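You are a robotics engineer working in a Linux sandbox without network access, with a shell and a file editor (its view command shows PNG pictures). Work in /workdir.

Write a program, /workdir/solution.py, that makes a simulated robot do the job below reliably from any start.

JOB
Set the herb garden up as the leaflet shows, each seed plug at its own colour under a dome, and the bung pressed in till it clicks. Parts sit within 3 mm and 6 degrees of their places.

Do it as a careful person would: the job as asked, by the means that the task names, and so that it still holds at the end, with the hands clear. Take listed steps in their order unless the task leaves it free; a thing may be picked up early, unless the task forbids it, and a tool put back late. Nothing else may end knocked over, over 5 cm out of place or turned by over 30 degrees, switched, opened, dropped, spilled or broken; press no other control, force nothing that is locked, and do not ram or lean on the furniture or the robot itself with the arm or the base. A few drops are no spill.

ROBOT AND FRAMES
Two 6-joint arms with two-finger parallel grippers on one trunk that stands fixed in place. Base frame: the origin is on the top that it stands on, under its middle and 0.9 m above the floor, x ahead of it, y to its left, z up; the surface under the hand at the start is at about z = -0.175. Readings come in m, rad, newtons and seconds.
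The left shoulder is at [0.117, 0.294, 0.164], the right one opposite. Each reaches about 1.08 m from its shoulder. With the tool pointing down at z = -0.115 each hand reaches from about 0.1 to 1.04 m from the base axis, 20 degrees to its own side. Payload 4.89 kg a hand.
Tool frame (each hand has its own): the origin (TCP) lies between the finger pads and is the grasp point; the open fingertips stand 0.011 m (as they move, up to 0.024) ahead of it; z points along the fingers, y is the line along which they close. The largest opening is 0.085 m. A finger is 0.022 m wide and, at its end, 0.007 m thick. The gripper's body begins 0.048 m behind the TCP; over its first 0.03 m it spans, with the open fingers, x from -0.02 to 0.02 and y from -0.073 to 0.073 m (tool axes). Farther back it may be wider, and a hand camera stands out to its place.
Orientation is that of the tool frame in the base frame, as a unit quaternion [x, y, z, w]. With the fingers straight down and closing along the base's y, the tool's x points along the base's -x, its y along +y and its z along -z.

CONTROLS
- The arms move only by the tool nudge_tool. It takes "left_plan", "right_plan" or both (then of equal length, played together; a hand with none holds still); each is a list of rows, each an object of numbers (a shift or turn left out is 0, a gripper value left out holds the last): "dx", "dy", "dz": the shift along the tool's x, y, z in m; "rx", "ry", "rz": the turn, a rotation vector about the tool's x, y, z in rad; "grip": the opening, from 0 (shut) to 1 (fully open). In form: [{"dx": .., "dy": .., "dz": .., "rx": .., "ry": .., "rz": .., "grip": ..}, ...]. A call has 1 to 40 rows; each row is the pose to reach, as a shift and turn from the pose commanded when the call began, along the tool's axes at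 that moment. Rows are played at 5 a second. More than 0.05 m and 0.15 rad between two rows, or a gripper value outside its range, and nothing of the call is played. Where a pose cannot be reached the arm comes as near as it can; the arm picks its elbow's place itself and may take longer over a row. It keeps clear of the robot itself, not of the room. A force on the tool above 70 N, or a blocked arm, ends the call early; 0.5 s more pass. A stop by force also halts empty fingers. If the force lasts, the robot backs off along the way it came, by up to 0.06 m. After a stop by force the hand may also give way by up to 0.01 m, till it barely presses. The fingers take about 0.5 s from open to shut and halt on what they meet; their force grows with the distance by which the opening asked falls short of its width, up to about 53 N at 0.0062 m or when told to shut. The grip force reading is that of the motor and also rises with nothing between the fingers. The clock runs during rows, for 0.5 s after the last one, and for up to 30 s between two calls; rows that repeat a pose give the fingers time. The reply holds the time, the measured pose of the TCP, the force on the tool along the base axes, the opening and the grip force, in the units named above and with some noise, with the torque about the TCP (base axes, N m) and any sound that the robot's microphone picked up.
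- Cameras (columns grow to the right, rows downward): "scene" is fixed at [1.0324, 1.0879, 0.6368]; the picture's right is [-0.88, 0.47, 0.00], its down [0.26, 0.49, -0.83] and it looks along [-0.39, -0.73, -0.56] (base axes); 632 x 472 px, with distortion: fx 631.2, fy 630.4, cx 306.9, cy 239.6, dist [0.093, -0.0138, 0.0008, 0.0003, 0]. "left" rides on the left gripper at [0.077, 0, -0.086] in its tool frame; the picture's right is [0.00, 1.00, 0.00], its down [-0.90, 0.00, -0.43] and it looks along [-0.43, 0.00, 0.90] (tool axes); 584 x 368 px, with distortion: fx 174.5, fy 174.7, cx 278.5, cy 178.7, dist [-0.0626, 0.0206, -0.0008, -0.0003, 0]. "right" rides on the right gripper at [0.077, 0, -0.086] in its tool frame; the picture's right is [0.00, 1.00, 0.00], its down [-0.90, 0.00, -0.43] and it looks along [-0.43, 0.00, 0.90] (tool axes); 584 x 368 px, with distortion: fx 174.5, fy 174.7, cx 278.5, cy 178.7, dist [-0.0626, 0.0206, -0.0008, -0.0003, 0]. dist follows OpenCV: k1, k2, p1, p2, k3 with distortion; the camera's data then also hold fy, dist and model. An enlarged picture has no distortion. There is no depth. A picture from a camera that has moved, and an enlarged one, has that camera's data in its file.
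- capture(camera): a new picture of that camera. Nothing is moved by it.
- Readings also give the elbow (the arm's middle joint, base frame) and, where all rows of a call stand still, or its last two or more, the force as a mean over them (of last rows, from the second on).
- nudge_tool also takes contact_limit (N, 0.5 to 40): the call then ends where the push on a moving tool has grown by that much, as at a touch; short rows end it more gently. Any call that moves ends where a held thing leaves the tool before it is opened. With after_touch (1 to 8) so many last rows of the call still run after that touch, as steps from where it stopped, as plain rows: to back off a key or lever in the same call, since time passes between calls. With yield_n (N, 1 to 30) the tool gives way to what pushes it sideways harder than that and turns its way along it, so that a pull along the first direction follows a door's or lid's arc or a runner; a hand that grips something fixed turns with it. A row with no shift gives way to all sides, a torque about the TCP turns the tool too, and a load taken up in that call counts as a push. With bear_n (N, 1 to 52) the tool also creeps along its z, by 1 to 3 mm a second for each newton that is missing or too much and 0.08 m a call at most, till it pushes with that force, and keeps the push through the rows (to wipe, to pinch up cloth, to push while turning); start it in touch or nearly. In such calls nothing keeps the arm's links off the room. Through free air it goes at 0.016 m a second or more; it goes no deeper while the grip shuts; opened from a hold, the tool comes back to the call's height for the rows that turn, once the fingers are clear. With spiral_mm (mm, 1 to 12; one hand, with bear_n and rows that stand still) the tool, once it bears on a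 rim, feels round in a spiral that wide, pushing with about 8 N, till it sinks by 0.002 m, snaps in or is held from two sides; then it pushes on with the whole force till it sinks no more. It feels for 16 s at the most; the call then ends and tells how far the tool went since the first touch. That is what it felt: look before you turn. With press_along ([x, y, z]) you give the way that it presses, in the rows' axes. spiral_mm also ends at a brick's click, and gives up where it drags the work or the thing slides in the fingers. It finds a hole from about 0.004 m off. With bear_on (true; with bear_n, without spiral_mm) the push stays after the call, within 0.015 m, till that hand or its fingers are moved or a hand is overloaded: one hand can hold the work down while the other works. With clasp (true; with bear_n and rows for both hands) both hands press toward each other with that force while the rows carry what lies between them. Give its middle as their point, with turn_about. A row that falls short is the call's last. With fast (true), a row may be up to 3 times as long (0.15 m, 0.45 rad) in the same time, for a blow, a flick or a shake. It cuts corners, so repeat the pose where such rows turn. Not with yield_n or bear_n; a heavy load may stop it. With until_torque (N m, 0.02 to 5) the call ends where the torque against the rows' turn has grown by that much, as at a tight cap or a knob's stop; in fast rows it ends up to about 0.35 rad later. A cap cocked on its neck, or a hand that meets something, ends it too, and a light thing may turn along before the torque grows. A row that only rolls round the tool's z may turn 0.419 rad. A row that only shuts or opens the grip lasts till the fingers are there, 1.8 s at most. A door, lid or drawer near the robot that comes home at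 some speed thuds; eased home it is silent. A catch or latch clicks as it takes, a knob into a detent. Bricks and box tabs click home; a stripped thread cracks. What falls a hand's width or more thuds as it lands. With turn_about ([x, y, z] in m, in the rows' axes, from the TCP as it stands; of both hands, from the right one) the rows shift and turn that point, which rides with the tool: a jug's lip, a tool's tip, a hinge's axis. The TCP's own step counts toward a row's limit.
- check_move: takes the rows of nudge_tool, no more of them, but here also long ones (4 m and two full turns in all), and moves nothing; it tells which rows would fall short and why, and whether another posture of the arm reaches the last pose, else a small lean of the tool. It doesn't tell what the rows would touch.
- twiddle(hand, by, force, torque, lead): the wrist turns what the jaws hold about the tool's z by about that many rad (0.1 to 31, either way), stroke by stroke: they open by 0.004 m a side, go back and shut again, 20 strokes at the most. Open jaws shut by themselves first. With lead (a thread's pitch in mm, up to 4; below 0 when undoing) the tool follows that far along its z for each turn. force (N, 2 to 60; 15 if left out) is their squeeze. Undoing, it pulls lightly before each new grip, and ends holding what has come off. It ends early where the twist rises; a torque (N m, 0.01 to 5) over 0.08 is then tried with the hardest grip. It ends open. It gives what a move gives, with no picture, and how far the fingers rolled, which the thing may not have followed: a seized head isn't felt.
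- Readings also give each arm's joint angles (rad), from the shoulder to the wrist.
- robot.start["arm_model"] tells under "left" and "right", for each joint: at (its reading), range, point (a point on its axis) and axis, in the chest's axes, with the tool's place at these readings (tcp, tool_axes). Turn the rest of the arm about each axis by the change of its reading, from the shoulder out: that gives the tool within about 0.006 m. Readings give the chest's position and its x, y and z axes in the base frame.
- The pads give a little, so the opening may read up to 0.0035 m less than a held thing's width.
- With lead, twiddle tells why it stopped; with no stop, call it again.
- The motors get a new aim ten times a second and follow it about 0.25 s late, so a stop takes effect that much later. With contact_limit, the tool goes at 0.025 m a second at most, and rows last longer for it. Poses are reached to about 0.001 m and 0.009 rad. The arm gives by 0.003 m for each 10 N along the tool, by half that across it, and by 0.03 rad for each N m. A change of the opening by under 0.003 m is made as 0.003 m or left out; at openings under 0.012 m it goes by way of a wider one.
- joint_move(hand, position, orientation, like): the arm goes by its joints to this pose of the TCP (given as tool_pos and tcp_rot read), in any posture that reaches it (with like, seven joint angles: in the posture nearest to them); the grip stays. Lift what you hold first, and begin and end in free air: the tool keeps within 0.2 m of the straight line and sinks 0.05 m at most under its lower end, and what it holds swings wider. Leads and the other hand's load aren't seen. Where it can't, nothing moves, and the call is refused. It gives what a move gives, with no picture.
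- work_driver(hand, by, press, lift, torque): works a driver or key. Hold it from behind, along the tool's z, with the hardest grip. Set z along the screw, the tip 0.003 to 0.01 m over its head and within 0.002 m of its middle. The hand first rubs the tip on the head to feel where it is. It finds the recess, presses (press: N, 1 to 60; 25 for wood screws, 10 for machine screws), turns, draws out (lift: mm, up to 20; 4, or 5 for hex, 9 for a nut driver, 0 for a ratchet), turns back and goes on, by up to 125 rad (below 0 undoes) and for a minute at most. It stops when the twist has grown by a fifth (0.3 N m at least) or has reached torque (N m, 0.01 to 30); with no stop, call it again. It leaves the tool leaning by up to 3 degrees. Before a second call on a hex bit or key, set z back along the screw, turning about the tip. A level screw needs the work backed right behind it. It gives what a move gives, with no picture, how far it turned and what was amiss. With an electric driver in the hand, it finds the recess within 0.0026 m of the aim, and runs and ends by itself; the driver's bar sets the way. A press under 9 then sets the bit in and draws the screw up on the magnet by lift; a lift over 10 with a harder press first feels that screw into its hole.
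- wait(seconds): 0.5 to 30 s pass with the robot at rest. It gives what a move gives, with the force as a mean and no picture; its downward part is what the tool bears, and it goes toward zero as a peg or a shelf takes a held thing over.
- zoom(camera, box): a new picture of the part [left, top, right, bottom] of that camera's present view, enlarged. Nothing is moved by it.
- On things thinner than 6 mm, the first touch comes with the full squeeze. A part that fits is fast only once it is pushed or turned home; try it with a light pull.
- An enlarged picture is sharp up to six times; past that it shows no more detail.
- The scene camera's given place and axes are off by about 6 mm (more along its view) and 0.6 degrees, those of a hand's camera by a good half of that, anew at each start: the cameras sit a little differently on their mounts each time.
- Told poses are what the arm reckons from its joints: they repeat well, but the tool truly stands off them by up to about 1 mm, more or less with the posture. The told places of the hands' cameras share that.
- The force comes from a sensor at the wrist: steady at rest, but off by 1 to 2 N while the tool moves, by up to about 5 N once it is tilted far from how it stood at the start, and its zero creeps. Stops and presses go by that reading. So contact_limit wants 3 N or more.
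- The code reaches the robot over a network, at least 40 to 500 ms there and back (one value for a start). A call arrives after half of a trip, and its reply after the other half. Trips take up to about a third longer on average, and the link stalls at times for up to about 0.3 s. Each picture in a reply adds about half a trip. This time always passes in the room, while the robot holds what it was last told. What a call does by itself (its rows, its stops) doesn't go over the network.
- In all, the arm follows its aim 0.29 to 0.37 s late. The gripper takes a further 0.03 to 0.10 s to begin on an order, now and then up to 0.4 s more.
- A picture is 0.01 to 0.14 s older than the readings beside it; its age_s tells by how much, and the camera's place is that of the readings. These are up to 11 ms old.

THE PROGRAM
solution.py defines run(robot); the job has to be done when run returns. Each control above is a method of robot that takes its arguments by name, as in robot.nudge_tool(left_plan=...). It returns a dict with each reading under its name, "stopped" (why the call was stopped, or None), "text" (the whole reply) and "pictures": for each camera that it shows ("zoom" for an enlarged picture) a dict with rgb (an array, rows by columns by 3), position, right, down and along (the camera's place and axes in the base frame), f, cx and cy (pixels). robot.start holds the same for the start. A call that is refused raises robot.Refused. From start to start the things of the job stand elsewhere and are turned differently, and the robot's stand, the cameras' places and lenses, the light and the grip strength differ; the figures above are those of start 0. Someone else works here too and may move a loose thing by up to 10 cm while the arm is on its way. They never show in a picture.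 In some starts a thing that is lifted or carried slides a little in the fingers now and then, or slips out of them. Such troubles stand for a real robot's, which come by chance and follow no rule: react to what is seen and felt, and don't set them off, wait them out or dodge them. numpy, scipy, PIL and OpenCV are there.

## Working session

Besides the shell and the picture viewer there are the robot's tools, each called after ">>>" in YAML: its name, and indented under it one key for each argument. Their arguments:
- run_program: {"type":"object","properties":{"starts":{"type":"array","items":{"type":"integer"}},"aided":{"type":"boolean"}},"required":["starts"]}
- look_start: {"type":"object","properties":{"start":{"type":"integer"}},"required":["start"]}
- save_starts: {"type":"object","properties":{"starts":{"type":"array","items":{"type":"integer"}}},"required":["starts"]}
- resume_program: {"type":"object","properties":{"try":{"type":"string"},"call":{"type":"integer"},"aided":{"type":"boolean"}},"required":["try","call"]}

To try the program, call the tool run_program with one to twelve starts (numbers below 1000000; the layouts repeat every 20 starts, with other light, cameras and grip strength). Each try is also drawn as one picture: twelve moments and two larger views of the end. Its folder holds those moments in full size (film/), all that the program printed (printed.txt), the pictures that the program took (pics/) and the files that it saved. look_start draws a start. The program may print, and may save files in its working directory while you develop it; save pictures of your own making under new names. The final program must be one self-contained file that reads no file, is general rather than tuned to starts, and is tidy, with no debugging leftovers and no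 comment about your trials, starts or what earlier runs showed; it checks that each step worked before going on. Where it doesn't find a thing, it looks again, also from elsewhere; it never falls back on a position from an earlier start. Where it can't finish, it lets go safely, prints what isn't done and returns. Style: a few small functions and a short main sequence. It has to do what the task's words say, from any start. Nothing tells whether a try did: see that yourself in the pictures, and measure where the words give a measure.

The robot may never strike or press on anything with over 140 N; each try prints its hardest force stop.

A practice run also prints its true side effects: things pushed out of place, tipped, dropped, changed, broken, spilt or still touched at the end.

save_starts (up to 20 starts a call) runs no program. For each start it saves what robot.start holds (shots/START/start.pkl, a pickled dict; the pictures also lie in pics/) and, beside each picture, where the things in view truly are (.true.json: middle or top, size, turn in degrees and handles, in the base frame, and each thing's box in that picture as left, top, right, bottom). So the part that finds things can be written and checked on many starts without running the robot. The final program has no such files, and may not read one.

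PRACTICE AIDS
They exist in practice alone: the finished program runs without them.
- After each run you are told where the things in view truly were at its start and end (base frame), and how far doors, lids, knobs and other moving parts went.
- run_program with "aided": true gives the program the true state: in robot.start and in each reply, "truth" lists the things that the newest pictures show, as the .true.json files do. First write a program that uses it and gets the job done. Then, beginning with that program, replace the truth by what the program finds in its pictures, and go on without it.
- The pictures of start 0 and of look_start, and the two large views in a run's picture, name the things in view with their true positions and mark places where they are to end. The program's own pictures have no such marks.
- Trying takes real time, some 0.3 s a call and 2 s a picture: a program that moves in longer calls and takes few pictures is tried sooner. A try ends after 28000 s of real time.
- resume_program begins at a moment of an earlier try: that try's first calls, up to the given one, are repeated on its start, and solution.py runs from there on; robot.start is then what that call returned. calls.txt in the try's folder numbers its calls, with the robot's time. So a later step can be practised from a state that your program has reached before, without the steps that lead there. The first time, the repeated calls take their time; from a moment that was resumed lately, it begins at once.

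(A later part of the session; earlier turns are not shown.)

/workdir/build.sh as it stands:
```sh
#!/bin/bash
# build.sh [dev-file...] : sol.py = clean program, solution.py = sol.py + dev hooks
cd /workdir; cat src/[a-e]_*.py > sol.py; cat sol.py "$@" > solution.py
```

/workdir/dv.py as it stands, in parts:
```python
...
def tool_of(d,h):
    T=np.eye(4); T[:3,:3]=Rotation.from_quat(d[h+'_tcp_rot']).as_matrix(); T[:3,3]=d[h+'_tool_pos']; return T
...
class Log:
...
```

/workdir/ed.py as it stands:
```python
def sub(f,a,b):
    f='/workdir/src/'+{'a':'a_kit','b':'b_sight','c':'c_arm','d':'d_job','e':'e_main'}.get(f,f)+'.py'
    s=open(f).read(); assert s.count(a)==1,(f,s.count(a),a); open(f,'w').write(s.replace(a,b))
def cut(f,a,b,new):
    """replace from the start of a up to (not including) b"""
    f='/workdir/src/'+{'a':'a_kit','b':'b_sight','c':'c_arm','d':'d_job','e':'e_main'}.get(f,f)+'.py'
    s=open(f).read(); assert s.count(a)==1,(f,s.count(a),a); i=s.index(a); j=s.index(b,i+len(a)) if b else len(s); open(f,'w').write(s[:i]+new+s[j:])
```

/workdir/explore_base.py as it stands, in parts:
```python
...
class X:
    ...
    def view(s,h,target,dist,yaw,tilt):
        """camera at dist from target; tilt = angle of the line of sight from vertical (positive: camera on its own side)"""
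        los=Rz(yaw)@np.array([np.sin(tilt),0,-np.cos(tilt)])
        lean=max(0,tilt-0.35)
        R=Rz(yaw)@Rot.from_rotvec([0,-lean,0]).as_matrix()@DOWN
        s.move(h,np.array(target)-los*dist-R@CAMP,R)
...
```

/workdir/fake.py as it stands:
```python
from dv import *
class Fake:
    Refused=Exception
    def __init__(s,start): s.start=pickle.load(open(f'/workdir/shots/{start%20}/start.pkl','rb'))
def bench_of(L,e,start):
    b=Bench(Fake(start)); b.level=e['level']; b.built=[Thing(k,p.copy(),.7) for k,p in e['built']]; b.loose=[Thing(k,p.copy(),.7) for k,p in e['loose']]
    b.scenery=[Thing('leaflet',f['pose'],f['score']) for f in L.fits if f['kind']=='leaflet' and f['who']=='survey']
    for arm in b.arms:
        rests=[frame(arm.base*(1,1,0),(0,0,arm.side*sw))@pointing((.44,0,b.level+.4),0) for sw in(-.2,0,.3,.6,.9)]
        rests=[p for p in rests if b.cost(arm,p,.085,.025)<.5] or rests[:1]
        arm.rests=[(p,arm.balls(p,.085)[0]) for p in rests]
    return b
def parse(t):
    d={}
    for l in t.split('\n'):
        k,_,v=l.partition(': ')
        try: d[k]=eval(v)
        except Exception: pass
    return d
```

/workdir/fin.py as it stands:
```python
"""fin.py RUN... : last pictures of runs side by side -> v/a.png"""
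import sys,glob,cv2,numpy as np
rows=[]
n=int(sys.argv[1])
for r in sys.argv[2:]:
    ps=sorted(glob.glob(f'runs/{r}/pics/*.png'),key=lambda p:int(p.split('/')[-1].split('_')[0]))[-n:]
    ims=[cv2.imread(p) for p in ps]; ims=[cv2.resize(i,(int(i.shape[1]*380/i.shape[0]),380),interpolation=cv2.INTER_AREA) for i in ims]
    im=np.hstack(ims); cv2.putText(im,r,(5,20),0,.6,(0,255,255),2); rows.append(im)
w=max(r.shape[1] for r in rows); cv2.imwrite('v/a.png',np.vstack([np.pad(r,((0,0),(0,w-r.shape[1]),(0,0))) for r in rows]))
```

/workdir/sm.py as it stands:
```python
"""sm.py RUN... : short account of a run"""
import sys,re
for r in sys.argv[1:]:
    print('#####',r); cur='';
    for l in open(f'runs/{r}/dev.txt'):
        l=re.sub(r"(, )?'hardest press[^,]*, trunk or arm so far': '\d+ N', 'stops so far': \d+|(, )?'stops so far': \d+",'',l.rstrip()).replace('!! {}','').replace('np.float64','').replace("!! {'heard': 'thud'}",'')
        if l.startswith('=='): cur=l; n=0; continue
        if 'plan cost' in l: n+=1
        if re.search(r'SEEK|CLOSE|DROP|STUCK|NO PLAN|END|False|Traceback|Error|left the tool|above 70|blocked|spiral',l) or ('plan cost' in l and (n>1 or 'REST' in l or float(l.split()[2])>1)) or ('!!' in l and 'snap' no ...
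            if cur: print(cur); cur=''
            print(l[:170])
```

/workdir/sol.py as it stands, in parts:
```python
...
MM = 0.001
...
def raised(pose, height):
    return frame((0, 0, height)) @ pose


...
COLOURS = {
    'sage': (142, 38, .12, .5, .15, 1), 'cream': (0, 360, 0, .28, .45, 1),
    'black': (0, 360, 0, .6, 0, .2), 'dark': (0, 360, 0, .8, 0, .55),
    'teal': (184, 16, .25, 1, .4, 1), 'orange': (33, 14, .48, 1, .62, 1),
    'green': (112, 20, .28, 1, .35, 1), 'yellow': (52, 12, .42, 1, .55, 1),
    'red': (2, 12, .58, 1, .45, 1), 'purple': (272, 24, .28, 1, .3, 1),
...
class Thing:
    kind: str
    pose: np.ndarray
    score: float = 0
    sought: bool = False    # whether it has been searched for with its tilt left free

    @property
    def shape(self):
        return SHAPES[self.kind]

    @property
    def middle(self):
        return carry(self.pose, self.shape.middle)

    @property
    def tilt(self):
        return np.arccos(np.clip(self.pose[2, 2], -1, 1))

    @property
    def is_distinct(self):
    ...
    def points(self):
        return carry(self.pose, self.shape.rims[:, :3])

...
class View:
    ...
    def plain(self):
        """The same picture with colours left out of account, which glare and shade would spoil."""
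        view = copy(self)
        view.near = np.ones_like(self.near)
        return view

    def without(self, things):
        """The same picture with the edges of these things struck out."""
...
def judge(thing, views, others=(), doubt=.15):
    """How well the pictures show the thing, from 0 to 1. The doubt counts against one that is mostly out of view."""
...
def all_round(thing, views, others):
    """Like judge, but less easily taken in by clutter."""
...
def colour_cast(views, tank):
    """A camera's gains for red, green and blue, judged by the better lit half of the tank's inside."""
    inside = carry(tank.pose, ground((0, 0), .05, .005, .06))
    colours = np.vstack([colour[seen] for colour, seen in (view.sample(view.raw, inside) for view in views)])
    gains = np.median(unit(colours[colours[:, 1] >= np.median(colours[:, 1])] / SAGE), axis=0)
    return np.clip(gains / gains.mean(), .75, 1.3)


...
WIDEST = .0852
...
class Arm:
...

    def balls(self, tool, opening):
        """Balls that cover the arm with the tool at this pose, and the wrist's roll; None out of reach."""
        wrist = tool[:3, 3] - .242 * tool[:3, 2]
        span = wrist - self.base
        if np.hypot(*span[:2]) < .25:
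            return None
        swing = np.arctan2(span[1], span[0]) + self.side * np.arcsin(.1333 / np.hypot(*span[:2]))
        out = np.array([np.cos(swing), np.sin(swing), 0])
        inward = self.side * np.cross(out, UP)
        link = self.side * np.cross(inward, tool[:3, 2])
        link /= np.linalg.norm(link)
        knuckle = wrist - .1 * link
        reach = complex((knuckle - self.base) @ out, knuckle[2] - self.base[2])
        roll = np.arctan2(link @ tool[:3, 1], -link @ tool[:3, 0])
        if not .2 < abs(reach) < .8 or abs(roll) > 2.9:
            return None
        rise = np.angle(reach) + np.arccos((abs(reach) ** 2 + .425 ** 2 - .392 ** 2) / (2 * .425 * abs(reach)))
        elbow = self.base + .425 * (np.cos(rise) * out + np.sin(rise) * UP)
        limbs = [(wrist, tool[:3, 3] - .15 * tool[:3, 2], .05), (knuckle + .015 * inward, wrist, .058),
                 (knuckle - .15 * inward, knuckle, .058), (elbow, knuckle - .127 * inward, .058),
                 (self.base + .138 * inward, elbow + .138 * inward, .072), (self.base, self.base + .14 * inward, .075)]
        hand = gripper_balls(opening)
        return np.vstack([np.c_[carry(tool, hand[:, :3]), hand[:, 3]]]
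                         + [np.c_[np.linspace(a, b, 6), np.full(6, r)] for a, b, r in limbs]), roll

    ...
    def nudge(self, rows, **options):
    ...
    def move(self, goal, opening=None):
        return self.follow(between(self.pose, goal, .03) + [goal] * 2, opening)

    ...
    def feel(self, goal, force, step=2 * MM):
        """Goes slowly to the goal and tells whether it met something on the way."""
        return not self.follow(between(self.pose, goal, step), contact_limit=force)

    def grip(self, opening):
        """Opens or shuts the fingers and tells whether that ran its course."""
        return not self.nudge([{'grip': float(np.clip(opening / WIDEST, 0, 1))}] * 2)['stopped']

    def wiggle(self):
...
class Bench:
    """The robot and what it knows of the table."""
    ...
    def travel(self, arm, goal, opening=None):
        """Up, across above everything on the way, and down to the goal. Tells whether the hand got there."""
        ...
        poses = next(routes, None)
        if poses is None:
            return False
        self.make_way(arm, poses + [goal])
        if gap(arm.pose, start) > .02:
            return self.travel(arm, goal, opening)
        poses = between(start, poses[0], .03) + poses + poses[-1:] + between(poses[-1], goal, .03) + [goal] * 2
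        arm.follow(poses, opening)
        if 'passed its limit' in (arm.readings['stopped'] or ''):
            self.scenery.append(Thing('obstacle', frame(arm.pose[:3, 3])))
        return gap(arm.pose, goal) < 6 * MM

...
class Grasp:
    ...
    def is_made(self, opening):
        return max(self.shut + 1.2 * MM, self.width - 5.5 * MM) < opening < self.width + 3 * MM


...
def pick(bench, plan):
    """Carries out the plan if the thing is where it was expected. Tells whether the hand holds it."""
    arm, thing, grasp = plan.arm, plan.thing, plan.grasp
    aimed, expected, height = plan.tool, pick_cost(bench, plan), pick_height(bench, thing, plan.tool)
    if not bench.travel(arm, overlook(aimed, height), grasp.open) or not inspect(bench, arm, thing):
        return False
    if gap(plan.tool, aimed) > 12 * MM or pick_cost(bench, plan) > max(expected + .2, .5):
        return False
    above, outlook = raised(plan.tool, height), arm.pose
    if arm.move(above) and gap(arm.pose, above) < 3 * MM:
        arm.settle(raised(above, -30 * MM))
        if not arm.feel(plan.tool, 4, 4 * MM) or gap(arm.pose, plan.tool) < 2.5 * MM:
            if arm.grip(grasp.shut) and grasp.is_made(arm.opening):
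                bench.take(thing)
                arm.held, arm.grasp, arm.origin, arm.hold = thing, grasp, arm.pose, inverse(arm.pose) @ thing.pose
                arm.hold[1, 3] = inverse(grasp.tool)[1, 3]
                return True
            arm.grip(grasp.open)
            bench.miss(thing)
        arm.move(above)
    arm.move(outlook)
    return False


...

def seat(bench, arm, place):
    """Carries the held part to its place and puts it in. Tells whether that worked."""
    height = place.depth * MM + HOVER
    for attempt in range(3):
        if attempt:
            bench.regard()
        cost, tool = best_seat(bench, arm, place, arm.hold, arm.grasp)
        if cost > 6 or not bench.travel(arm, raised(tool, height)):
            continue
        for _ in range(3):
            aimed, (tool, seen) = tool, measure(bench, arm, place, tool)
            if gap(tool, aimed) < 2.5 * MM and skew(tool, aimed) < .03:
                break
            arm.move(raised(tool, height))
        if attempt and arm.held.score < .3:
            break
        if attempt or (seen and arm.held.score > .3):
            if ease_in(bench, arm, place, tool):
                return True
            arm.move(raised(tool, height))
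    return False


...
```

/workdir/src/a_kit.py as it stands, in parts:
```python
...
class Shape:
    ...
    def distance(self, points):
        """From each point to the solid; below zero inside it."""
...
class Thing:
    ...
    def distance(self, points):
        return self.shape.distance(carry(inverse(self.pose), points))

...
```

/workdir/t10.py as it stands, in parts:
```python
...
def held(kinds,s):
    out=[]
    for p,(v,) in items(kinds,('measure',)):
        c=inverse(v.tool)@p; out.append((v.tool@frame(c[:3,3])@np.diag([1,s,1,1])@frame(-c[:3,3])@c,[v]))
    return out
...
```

```bash
cd /workdir && python sm.py 031_start25 031_start27 031_start37 031_start91; grep -c snap runs/031*/dev.txt; python fin.py 2 031_start25 031_start27 031_start37 031_start91; sed -n '1,/^== deck/p' runs/031_start91/dev.txt | sed "s/!! {'hardest.*//" | cut -c1-150 | grep -v "loose " | head -30
```

```text
##### 031_start25
== yellow (0, 0, 3) cpu 133 call 215
  #224 t521 left  [402.4 273.0 -104.9] F [-0.1 -0.2 -0.4] open 14.7 9.3 the held thing left the tool
  SEEK 0 yellow [43, 44] [402.8 273.1 -143.5] t1 0.65 | [402.8 273.0 -143.4] t1 0.65
    CLOSE 1 yellow [45, 46] [403.0 273.1 -144.3] t0 0.71 | [403.0 273.1 -144.3] t0 0.71
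  plan cost 0.08 left (403.0 273.0 -171.5) y0 t0.2 tool [403.0 273.2 -105.1] y-75 l-0 of 1
  sits yellow True in tank (1.1 23.0 41.0) y-0 t0.0
== blue (0, 0, 3) cpu 183 call 324
  #333 t777 left  [600.5 284.6 -105.0] F [0.2 -0.2 0.2] open 14.7 9.9 the held thing left the tool
  SEEK 2 blue [66, 67] [599.9 285.3 -144.6] t1 0.62 | [599.9 285.3 -144.7] t1 0.61
    CLOSE 3 blue [68, 69] [600.4 285.5 -144.5] t0 0.75 | [600.4 285.5 -144.5] t0 0.74
  plan cost 0.07 left (600.3 285.5 -171.7) y0 t0.2 tool [600.5 285.5 -105.3] y-75 l0 of 1
  sits blue True in tank (45.6 -26.9 41.0) y-0 t0.0
== lamp (0, 0, 125) cpu 261 call 524
END t 1251 tank (583.5 -64.3 -174.3) y-10 t0.0
##### 031_start27
== lamp (0, 0, 125) cpu 192 call 451
END t 1162 tank (589.6 -57.4 -174.9) y-179 t0.0
##### 031_start37
== dome (0, 0, 32.5) cpu 158 call 358
  SEEK 0 dome [64, 65] [577.1 538.7 -156.8] t1 0.63 | [578.0 539.6 -155.8] t4 0.60
    CLOSE 1 dome [66, 67] [577.5 539.0 -155.7] t0 0.62 | [577.5 539.2 -155.7] t1 0.61
  plan cost 0.04 left (577.5 539.1 -171.9) y51 t0.2 tool [577.5 539.0 -144.6] y21 l-0 of 2
  sits dome True in tank (-46.2 -25.9 70.5) y0 t0.0
== lamp (0, 0, 125) cpu 203 call 473
END t 1204 tank (555.0 148.9 -175.0) y-72 t0.0
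##### 031_start91
== pump (-60, 0, 12) cpu 82 call 49
  plan cost 0.87 left (205.9 307.9 1.9) y0 t0.0 tool [205.9 294.0 42.3] y-90 l46 of 1 REST [129.0 203.3 40.9] y-0 l46
  SEEK 0 pump [18, 19] [117.4 203.9 23.4] t5 0.69
    CLOSE 1 pump [20] [117.2 203.0 21.6] t1 0.73 | [117.1 203.0 21.8] t1 0.71
  plan cost 0.45 right (117.3 203.3 0.1) y-0 t0.8 tool [119.5 200.4 44.1] y-45 l10 of 1
  sits pump True in tank (-60.8 -1.4 12.0) y0 t0.0
== deck (0, 0, 62) cpu 128 call 109
  #129 t386 left bear_n=10 spiral_mm=3 [345.4 5.9 95.7] F [-0.7 0.7 2.3] open 12.0 58.0 it sank and bears again, or is held from two sides !! {'the left tool went since t
== purple (0, 0, 3) cpu 184 call 293
  plan cost 0.28 right (58.6 -157.3 3.9) y0 t0.0 tool [55.6 -155.6 71.8] y150 l10 of 1
  plan cost 0.29 right (58.6 -157.3 3.9) y0 t0.0 tool [55.6 -155.6 71.8] y-30 l-10 of 1
  plan cost 0.36 right (58.6 -157.3 3.9) y0 t0.0 tool [62.0 -157.3 71.8] y-0 l10 of 1
  sits purple True in tank (-44.7 -26.7 41.0) y-0 t0.0
== bung (100, -38, 0) cpu 237 call 433
  plan cost 0.81 left (190.0 378.7 3.9) y0 t0.0 tool [200.2 388.9 38.8] y45 l46 of 1 REST [424.2 339.8 39.5] y-0 l46
  #439 t1042 left  [218.6 414.6 124.5] F [1.2 1.4 -1.6] open 31.2 0.1  !! {'left hand out of reach, approached as far as the arm can': "row 3 (row 3: the arm would meet t
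  plan cost 0.89 left (190.2 378.2 4.0) y0 t0.0 tool [204.1 381.9 38.8] y15 l46 of 1 REST [424.2 339.8 39.5] y-0 l46
  SEEK 2 bung [78, 79] [408.1 339.4 15.1] t1 0.39 | [408.0 339.4 15.1] t0 0.39
    CLOSE 3 bung [80, 81] [408.6 339.6 15.1] t0 0.57 | [406.9 340.1 15.0] t12 0.38
  plan cost 0.07 left (408.6 339.6 3.9) y-15 t0.0 tool [408.6 339.6 41.1] y15 l0 of 1
  sits bung True in tank (99.5 -38.8 62.0) y-0 t0.0
== lamp (0, 0, 125) cpu 273 call 513
END t 1290 tank (339.4 34.1 0.6) y13 t0.0
runs/031_start25/dev.txt:1
runs/031_start27/dev.txt:1
runs/031_start37/dev.txt:1
runs/031_start91/dev.txt:1
  cast [0.98 0.99 1.03] means [100, 108, 105, 125]
  fit true_camera tank [6, 7, 8, 9] (257.8 63.7 1.1) y15 t0.0 s0.70 moved [3.2 1.3 3.5] [0.0 0.0 0.2] cal [-0.7 0.9 -0.4 -1.5 1.0 1.8]
  cast [0.99 0.99 1.02] means [129, 109, 128, 151]
  fit true_camera tank [10, 11, 12, 13] (256.8 62.2 0.6) y15 t0.0 s0.73 moved [-0.9 -1.5 -0.5] [0.0 0.0 -0.2] cal [0.5 -2.1 1.9 -4.4 -0.5 -1.0]
  fit survey leaflet [0, 1, 2, 3, 4, 5] (497.4 -99.0 0.6) y-90 t59.3 s0.68 moved [0.9 -0.1 0.2] [-0.0 0.3 0.1] 
== pump (-60, 0, 12) cpu 82 call 49
  plan cost 0.87 left (205.9 307.9 1.9) y0 t0.0 tool [205.9 294.0 42.3] y-90 l46 of 1 REST [129.0 203.3 40.9] y-0 l46
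  fit inspect pump [17] (206.5 308.6 2.7) y0 t0.0 s0.73 moved [0.6 0.7 0.8] [0.0 0.0 0.0] 
  #59 t192 left contact_limit=4 [205.7 295.1 43.5] F [0.6 0.7 2.0] open 40.8 0.1  
  #60 t193 left  [205.6 295.1 43.6] F [0.6 0.7 2.3] open 32.0 28.0  
  #63 t203 left contact_limit=4 [129.7 202.7 39.3] F [0.9 1.1 0.2] open 32.0 27.7 touch 
  #64 t204 left  [129.7 202.7 39.3] F [0.8 1.3 0.1] open 40.8 0.0  
  SEEK 0 pump [18, 19] [117.4 203.9 23.4] t5 0.69
    CLOSE 1 pump [20] [117.2 203.0 21.6] t1 0.73 | [117.1 203.0 21.8] t1 0.71
  plan cost 0.45 right (117.3 203.3 0.1) y-0 t0.8 tool [119.5 200.4 44.1] y-45 l10 of 1 
  fit inspect pump [21] (117.0 202.1 0.5) y-0 t0.8 s0.70 moved [-0.3 -1.2 0.4] [-0.0 0.0 0.0] 
  #84 t286 right contact_limit=4 [119.4 199.6 44.2] F [-0.6 0.6 -0.2] open 40.8 0.1  
  #85 t287 right  [119.4 199.6 44.4] F [-0.3 0.8 0.1] open 32.0 27.9  
  fit regard tank [22] (339.8 33.7 0.6) y13 t0.0 s0.69 moved [-0.0 0.0 0.0] [0.0 0.0 0.0] 
  fit regard tank [22] (339.8 33.7 0.6) y13 t0.0 s0.69 moved [-0.0 -0.0 0.0] [0.0 0.0 -0.0] 
  hold pump [23] (283.1 21.8 54.7) y88 t1.3 s0.66 moved [1.8 1.7 6.5] [-1.3 -0.6 0.1]
  hold pump [24] (280.5 19.2 49.0) y88 t0.3 s0.68 moved [-0.3 -0.5 0.9] [-0.0 0.1 0.0]
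  #99 t327 right contact_limit=8 [283.2 22.1 62.4] F [0.0 -0.1 -0.7] open 31.6 27.3  
  #103 t333 right contact_limit=5 [283.7 21.8 51.3] F [0.5 0.2 -1.7] open 31.6 27.0 touch 
  eased pump True off [0.9 0.2 2.2]
  #104 t334 right  [283.7 21.8 51.7] F [-0.4 -0.1 -0.6] open 40.4 0.1  
  fit sits_right pump [25] (280.5 18.7 12.9) y13 t0.6 s0.69 moved [-0.8 -1.6 0.3] [-0.0 0.6 -0.0] 
  fit sits_right pump [25] (280.8 18.7 12.6) y13 t0.0 s0.69 moved [0.3 0.0 0.0] [0.0 0.0 -0.0] 
  sits pump True in tank (-60.8 -1.4 12.0) y0 t0.0
  fit regard tank [26] (338.7 32.3 0.6) y13 t0.0 s0.73 moved [-0.1 -0.2 0.0] [0.0 0.0 -0.1] 
```

View /workdir/v/a.png

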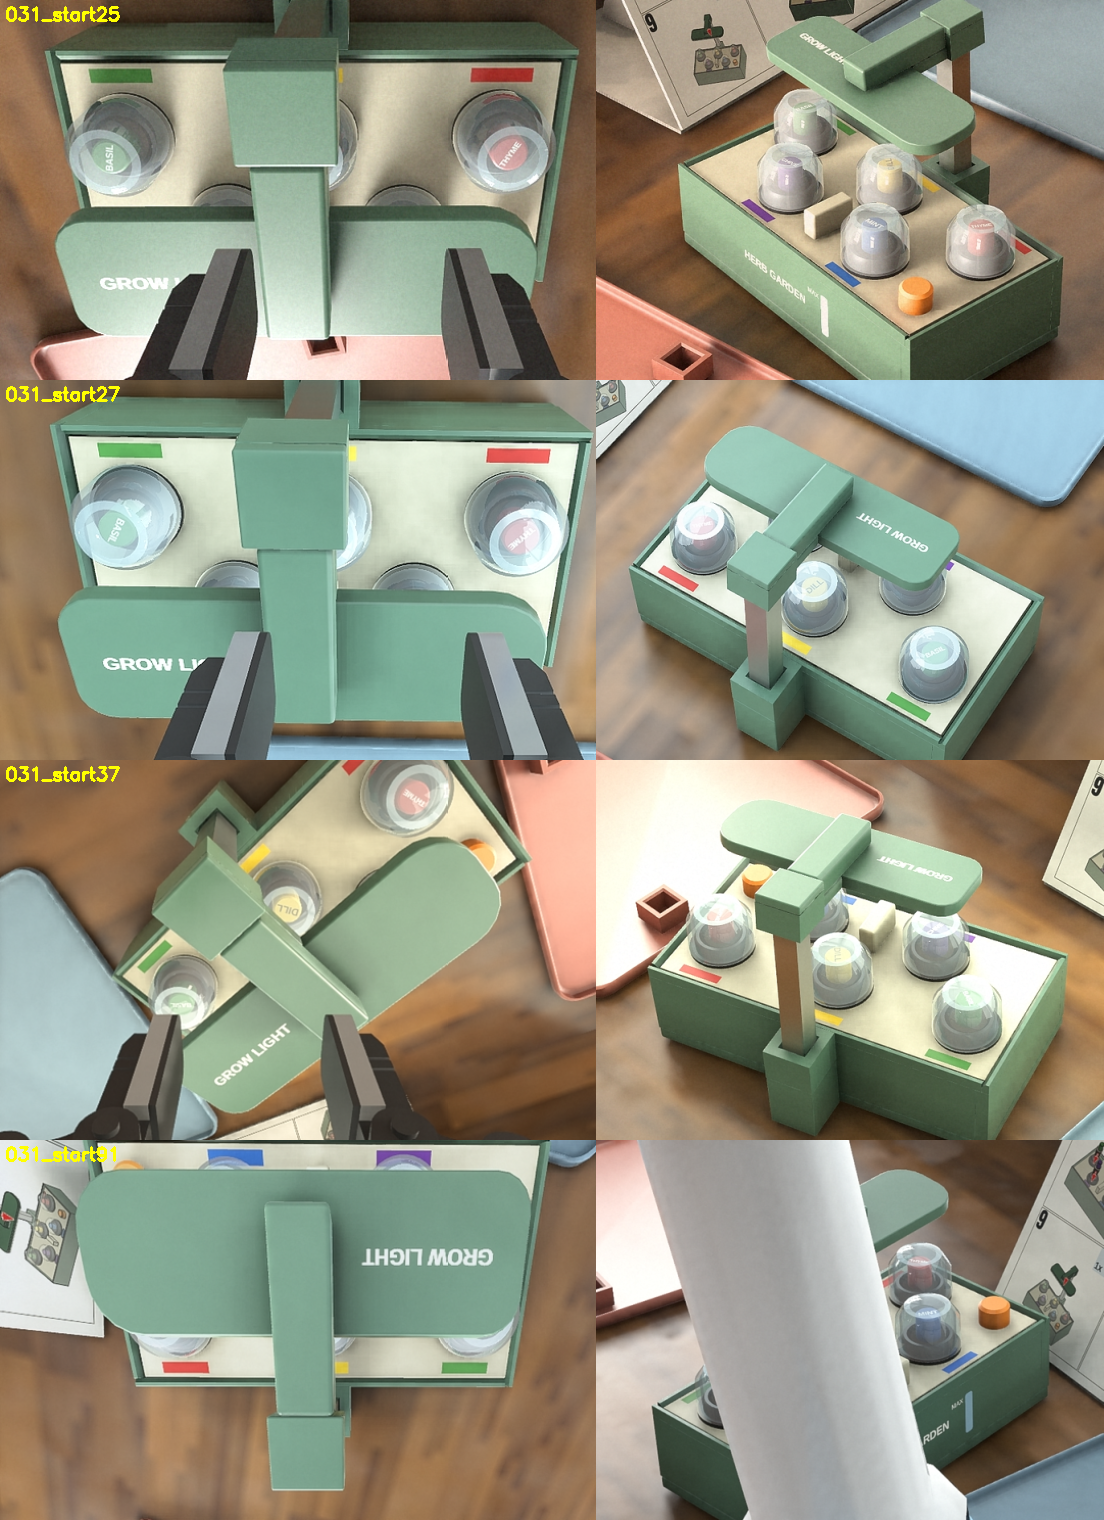

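```bash
cd /workdir && sed -n '/^== green/,/^== dome/p' runs/031_start25/dev.txt | sed "s/!! {'hardest.*//" | grep "^==\|left  \[" | cut -c1-150; sed -n '/^== purple/,/^== blue/p' runs/031_start91/dev.txt | sed "s/!! {'hardest.*//" | cut -c1-200 | head -12; grep "#439" runs/031_start91/dev.txt | cut -c1-500; cat > t38.py <<'E'
from fake import *
L=Log('031_start25')
for n,name,t in L.L['notes']:
    if n==224: print(t[:900])
L=Log('031_start91'); old=Thing('tank',[f for f in L.fits if f['who']=='true_camera'][-1]['pose']); new=Thing('tank',[f for f in L.fits if f['who']=='regard'][0]['pose'])
for i in range(13,23):
    v=L.view(i); print(i,v.hand,'t',L.V[i]['t'],L.V[i]['who'],'old %.2f new %.2f'%(judge(old,[v],doubt=.05),judge(new,[v],doubt=.05)))
b=Bench(Fake(91))
for n,name,t in L.L['notes']:
    if 48<=n<=92 and name=='nudge_tool':
        d=parse(t); o=[]
        for a in b.arms:
            if a.name+'_tool_pos' not in d: continue
            p=a.balls(tool_of(d,a.name),d[a.name+'_opening'])
            o.append('%s %s F%.0f clear %s'%(a.name[0],(np.array(d[a.name+'_tool_pos'])*1000).round().astype(int),np.linalg.norm(d[a.name+'_wrist_force']),'%.0f'%(1000*(old.distance(p[0][:,:3])-p[0][:,3]).min()) if p else None))
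        print(n,d.get('t'),*o,[l[:70] for l in t.split('\n') if 'heard' in l or 'hardest' in l])
E
python t38.py
```

```text
== green (0, 0, 3) cpu 128 call 194
  #203 t480 left  [477.8 337.2 -105.0] F [-0.6 -0.2 -0.2] open 14.7 10.1  
  #212 t500 left  [496.3 -26.4 -67.3] F [0.1 -0.2 -0.8] open 26.0 0.0  
== yellow (0, 0, 3) cpu 133 call 215
  #224 t521 left  [402.4 273.0 -104.9] F [-0.1 -0.2 -0.4] open 14.7 9.3 the held thing left the tool 
  #225 t523 left  [402.4 273.0 -104.9] F [-0.3 -0.2 -0.5] open 26.0 0.1  
  #237 t579 left  [429.0 253.6 -47.8] F [-0.3 -0.5 0.8] open 26.0 0.1  
  #244 t588 left  [403.6 273.3 -104.4] F [-0.4 0.2 -0.1] open 14.7 10.9  
  #253 t608 left  [588.6 -41.6 -66.8] F [-0.9 0.1 0.0] open 26.0 0.0  
== red (0, 0, 3) cpu 172 call 256
  #265 t630 left  [551.7 400.5 -104.6] F [0.2 0.2 0.1] open 14.7 9.9  
  #274 t651 left  [679.4 -57.1 -67.4] F [-0.6 0.7 -0.2] open 26.0 0.0  
== purple (0, 0, 3) cpu 176 call 277
  #303 t720 left  [834.2 146.8 118.1] F [-0.5 0.3 -0.3] open 26.0 0.1  
  #312 t735 left  [843.9 253.9 -106.5] F [-0.7 0.2 -0.3] open 14.7 10.5  
  #321 t754 left  [532.6 -83.4 -64.8] F [-0.2 1.1 0.3] open 26.0 0.0  
== blue (0, 0, 3) cpu 183 call 324
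  #333 t777 left  [600.5 284.6 -105.0] F [0.2 -0.2 0.2] open 14.7 9.9 the held thing left the tool 
  #334 t778 left  [600.5 284.6 -105.0] F [0.0 -0.5 -0.1] open 26.0 0.0  
  #352 t839 left  [600.7 285.8 -104.8] F [0.6 0.1 -0.1] open 14.7 10.2  
  #361 t859 left  [624.2 -99.1 -67.3] F [-0.2 1.1 0.5] open 26.0 0.1  
== dome (0, 0, 32.5) cpu 219 call 364
== purple (0, 0, 3) cpu 184 call 293
  plan cost 0.26 right (58.6 -157.3 3.9) y0 t0.0 tool [61.0 -154.9 71.8] y45 l10 of 1 
  plan cost 0.28 right (58.6 -157.3 3.9) y0 t0.0 tool [55.6 -155.6 71.8] y150 l10 of 1 
  plan cost 0.29 right (58.6 -157.3 3.9) y0 t0.0 tool [55.6 -155.6 71.8] y-30 l-10 of 1 
  plan cost 0.36 right (58.6 -157.3 3.9) y0 t0.0 tool [62.0 -157.3 71.8] y-0 l10 of 1 
  fit inspect purple [55] (58.6 -157.2 3.3) y0 t0.0 s0.70 moved [0.1 0.1 -0.6] [0.0 0.0 0.0] 
  #302 t754 right contact_limit=4 [62.1 -156.6 71.4] F [0.0 -0.1 0.2] open 26.0 0.1  
  #303 t756 right  [62.1 -156.6 71.3] F [-0.2 0.2 0.4] open 14.8 10.9  
  hold purple [56] (300.3 -2.6 104.6) y43 t0.4 s0.60 moved [0.4 -0.4 -0.8] [-0.6 -0.1 0.1]
  fit track deck [56] (338.7 32.5 62.6) y12 t0.0 s0.60/0.86 moved [0.1 -0.5 0.0] [0.0 0.0 -0.1] 
  fit measure cup [56] (300.8 -2.7 38.6) y12 t0.0 s0.78 moved [-0.1 -0.1 0.0] [0.0 0.0 -0.0] 
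  #307 t764 right contact_limit=8 [303.8 -0.2 153.7] F [0.1 -0.2 0.2] open 14.8 11.2  
  #439 t1042 left  [218.6 414.6 124.5] F [1.2 1.4 -1.6] open 31.2 0.1  !! {'left hand out of reach, approached as far as the arm can': "row 3 (row 3: the arm would meet the robot's body; short by 0.004 m and 0.017 rad)"}
t: 521.4
left_tool_pos: [0.4024, 0.273, -0.1049]
left_tcp_rot: [-0.003, 1.0, 0.001, 0.002]
left_wrist_force: [-0.1, -0.2, -0.4]
left_mean force: [-0.18, -0.4, -0.51]
left_wrist_torque: [0.02, -0.03, 0.01]
left_opening: 0.0147
left_grip_force: 9.3
left_joint angles: [0.038, 0.543, 0.0, 2.527, 3.074, 1.573, 0.045]
left_elbow: [0.279, 0.4038, 0.5281]
right_tool_pos: [0.4913, -0.3316, 0.2223]
right_tcp_rot: [-0.099, 0.995, -0.001, -0.003]
right_wrist_force: [0.7, -0.1, 0.4]
right_mean force: [0.8, -0.09, 0.37]
right_wrist_torque: [0.0, 0.08, -0.01]
right_opening: 0.0212
right_grip_force: 0.1
right_joint angles: [-0.106, -0.122, 0.0, 2.009, 1.88, 1.573, -0.305]
right_elbow: [0.0089, -0.4082, 0.5859]
left joints allow a turn about the tool's z of: [2.967, -2.967]
chest position: [-0.0, 0.0, 0.1639]
chest axes: [[1.0, 0.0, 0.0], [0.0, 1.0, 0.0], [0.0, 0.0, 1.0]]
stopped in row 2 (left hand): th
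13 right t 109.8 true_camera old 0.72 new -0.03
14 right t 143.8 visit old 0.33 new 0.06
15 left t 154.4 visit old 0.81 new -0.04
16 right t 165.1 visit old 0.56 new -0.15
17 left t 181.2 inspect old 0.00 new 0.00
18 left t 210.9 visit old -0.05 new 0.65
19 left t 218.1 visit old 0.02 new 0.43
20 left t 244.6 visit old 0.00 new 0.00
21 right t 276.6 inspect old 0.00 new 0.00
22 left t 309.2 visit old -0.02 new 0.76
48 165.1 l [491 334 405] F1 clear 135 r [ 100 -156  304] F1 clear 237 []
50 172.7 l [491 334 405] F1 clear 135 r [ 457 -282  404] F0 clear 204 []
51 174.0 l [491 334 405] F1 clear 135 r [ 492 -333  405] F0 clear 200 []
52 179.3 l [253 187 152] F2 clear 61 r [ 491 -333  405] F0 clear 200 []
53 181.2 l [226 184 124] F2 clear 34 r [ 491 -333  405] F1 clear 200 []
55 184.2 l [206 294 126] F2 clear 81 r [ 491 -333  405] F1 clear 200 []
56 185.7 l [207 294  95] F3 clear 52 r [ 491 -333  405] F0 clear 200 []
57 187.0 l [207 295  96] F2 clear 53 r [ 491 -333  405] F1 clear 200 []
58 188.3 l [206 294  95] F3 clear 52 r [ 491 -333  405] F0 clear 200 []
59 191.7 l [206 295  44] F2 clear 13 r [ 491 -333  405] F0 clear 200 []
60 193.0 l [206 295  44] F2 clear 13 r [ 491 -333  405] F0 clear 200 []
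61 197.8 l [129 203  71] F1 clear 36 r [ 491 -333  405] F0 clear 200 []
62 198.7 l [130 203  70] F2 clear 35 r [ 491 -333  405] F0 clear 200 []
63 202.9 l [130 203  39] F1 clear 16 r [ 491 -333  405] F0 clear 200 []
64 204.2 l [130 203  39] F2 clear 17 r [ 491 -333  405] F0 clear 200 []
65 206.2 l [129 203 112] F2 clear 68 r [ 491 -333  405] F0 clear 200 []
66 208.1 l [240 223 112] F1 clear 35 r [ 491 -333  405] F0 clear 200 []
67 210.9 l [232 203 203] F1 clear 108 r [ 491 -333  405] F1 clear 200 []
69 216.8 l [114 180 237] F2 clear 159 r [ 491 -333  405] F1 clear 200 []
70 218.1 l [114 180 237] F2 clear 159 r [ 491 -333  405] F1 clear 200 []
72 243.3 l [212 204 115] F1 clear 29 r [ 491 -333  405] F0 clear 200 []
73 244.6 l [212 204 114] F1 clear 29 r [ 491 -333  405] F1 clear 200 []
75 263.4 l [388 350 404] F1 clear 126 r [ 491 -333  405] F0 clear 200 []
76 267.4 l [334 764 406] F2 clear 159 r [ 491 -333  405] F0 clear 200 []
77 272.5 l [334 764 406] F1 clear 159 r [395  12 242] F1 clear 149 []
78 276.6 l [334 764 406] F1 clear 159 r [151 196 125] F0 clear 74 []
80 278.8 l [334 764 406] F1 clear 159 r [119 199 125] F1 clear 87 []
81 280.1 l [334 764 406] F1 clear 159 r [119 199  95] F1 clear 79 []
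82 281.5 l [334 764 406] F2 clear 159 r [119 199  95] F1 clear 78 []
83 282.8 l [334 764 406] F2 clear 159 r [119 199  95] F1 clear 78 []
84 286.1 l [334 764 406] F1 clear 159 r [119 200  44] F1 clear 59 []
85 287.4 l [334 764 406] F1 clear 159 r [119 200  44] F1 clear 59 []
86 292.7 l [334 764 406] F2 clear 159 r [200  49 144] F1 clear 64 []
87 294.2 l [334 764 406] F1 clear 159 r [201  51 102] F28 clear 37 []
88 299.2 l [334 764 406] F1 clear 159 r [ 448 -180  393] F2 clear 222 []
89 301.2 l [334 764 406] F1 clear 159 r [ 491 -333  404] F1 clear 199 []
90 305.9 l [443 286 278] F2 clear 142 r [ 491 -332  404] F1 clear 199 []
91 309.2 l [282 103 213] F1 clear 120 r [ 491 -332  404] F1 clear 199 []
```

```bash
cd /workdir && python - <<'E'
from ed import *
sub('e','''def seat(bench, arm, place):''','''def approach(bench, arm, hover):
    """Carries the held part over its place. Below the garden's top it goes by touch, as the garden may have moved."""
    top = max(thing.points()[:, 2].max() for thing in bench.built)
    foot = Thing(arm.held.kind, hover @ arm.hold).points()[:, 2].min()
    return (bench.travel(arm, raised(hover, max(top + .015 - foot, 0)))
            and not arm.feel(hover, 6, 4 * MM) and arm.move(hover))


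def seat(bench, arm, place):''')
sub('e',"if cost > 6 or not bench.travel(arm, raised(tool, height)):","if cost > 6 or not approach(bench, arm, raised(tool, height)):")
sub('e',"""            if arm.grip(grasp.shut) and grasp.is_made(arm.opening):""","""            arm.grip(grasp.shut)
            if grasp.is_made(arm.opening) and not arm.overloaded:""")
sub('c','''        """Opens or shuts the fingers and tells whether that ran its course."""
        return not self.nudge([{'grip': float(np.clip(opening / WIDEST, 0, 1))}] * 2)['stopped']
''','''        self.nudge([{'grip': float(np.clip(opening / WIDEST, 0, 1))}] * 2)
''')
sub('c','''    def balls(self, tool, opening):''','''    @property
    def overloaded(self):
        """Whether too great a force stopped the last move."""
        return 'passed its limit' in (self.readings['stopped'] or '')

    def balls(self, tool, opening):''')
sub('d',"if 'passed its limit' in (arm.readings['stopped'] or ''):","if arm.overloaded:")
E
./build.sh dev.py; awk 'length>120' src/*.py; grep -h "passed its limit" runs/024_start36/dev.txt | cut -c1-200
cat > t39.py <<'E'
from dv import *
import sol,os
G=[(33,14,.48,1,.62,1),(38,19,.4,1,.62,1),(38,19,.4,1,.5,1)]
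for d in sorted(glob.glob('runs/02[2-9]_*')+glob.glob('runs/03*')):
    r=os.path.basename(d); L=Log(r)
    E=[e for e in L.L['events'] if e['kind']=='bung' and e['found']]
    if not E: continue
    for f in [f for f in L.fits if f['who']=='true_camera']:
        vs=[L.view(i) for i in f['views']]; L.cast[vs[0].hand]=colour_cast(vs,Thing('tank',f['pose']))
    for e in E:
        known=[Thing(k,p) for k,p in e['built']+e['loose']]; t=Thing('bung',e['found'][0][0]); o=[]
        for g in G:
            sol.COLOURS['orange']=g; o.append(all_round(t,[L.view(i).without(known) for i in e['views']],known))
        o.append(all_round(t,[L.view(i).plain().without(known) for i in e['views']],known))
        print(r,'wide ' if e['reach']>.1 else 'close',e['views'],'tilt %.0f was %.2f'%(np.degrees(t.tilt),e['found'][0][1]),np.round(o,2))
E
python t39.py
```

```text
  #417 t916 right  [693.4 -337.5 -129.6] F [-1.2 0.3 6.1] open 19.6 0.0 the force on the tool passed its limit at 70 N (the readings are from after the stop) 
022_start31 wide  [82, 83] tilt 4 was 0.73 [0.73 0.74 0.74 0.75]
022_start31 close [84] tilt 1 was 0.80 [0.8 0.8 0.8 0.8]
022_start31 wide  [86, 87] tilt 4 was 0.73 [0.73 0.74 0.74 0.75]
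022_start31 close [88] tilt 1 was 0.80 [0.8 0.8 0.8 0.8]
022_start31 wide  [90, 91] tilt 6 was 0.63 [0.72 0.74 0.74 0.74]
022_start31 close [92] tilt 7 was 0.71 [0.81 0.81 0.81 0.81]
022_start31 wide  [95, 96] tilt 3 was 0.61 [0.57 0.73 0.73 0.76]
022_start31 close [97, 98] tilt 1 was 0.71 [0.68 0.73 0.75 0.79]
023_start51 wide  [78, 79] tilt 1 was 0.61 [0.62 0.71 0.71 0.72]
023_start51 close [80, 81] tilt 179 was 0.68 [0.71 0.72 0.74 0.76]
023_start51 wide  [83, 84] tilt 30 was 0.45 [0.59 0.6  0.6  0.62]
023_start51 close [85, 86] tilt 90 was 0.51 [0.53 0.56 0.56 0.63]
023_start51 wide  [89, 90] tilt 3 was 0.41 [0.56 0.64 0.64 0.75]
023_start51 close [91, 92] tilt 0 was 0.56 [0.69 0.75 0.76 0.78]
024_start36 wide  [75, 76] tilt 6 was 0.48 [0.5  0.61 0.61 0.61]
024_start36 close [77, 78] tilt 89 was 0.51 [0.49 0.61 0.65 0.67]
024_start36 wide  [82, 83] tilt 90 was 0.63 [0.61 0.66 0.68 0.68]
024_start36 close [84, 85] tilt 91 was 0.52 [0.51 0.62 0.64 0.67]
024_start36 wide  [87, 88] tilt 1 was 0.71 [0.62 0.82 0.82 0.82]
024_start36 close [89, 90] tilt 0 was 0.69 [0.64 0.76 0.79 0.81]
024_start71 wide  [80, 81] tilt 0 was 0.67 [0.79 0.79 0.79 0.79]
024_start71 close [82, 83] tilt 0 was 0.70 [0.77 0.77 0.77 0.77]
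025_start56 wide  [79, 80] tilt 0 was 0.60 [0.6  0.6  0.63 0.63]
025_start56 close [81, 82] tilt 95 was 0.45 [0.52 0.52 0.55 0.58]
025_start56 wide  [84, 85] tilt 91 was 0.37 [0.39 0.51 0.51 0.52]
025_start56 close [86, 87] tilt 94 was 0.42 [0.5  0.52 0.52 0.58]
025_start56 wide  [89, 90] tilt 1 was 0.78 [0.78 0.78 0.78 0.78]
025_start56 close [91, 92] tilt 1 was 0.69 [0.69 0.69 0.7  0.77]
029_start1043 wide  [72, 73] tilt 1 was 0.76 [0.76 0.76 0.8  0.83]
029_start1043 close [74, 75] tilt 0 was 0.73 [0.73 0.73 0.79 0.79]
031_start91 wide  [78, 79] tilt 1 was 0.39 [0.39 0.49 0.49 0.72]
031_start91 close [80, 81] tilt 0 was 0.57 [0.57 0.7  0.74 0.79]
```

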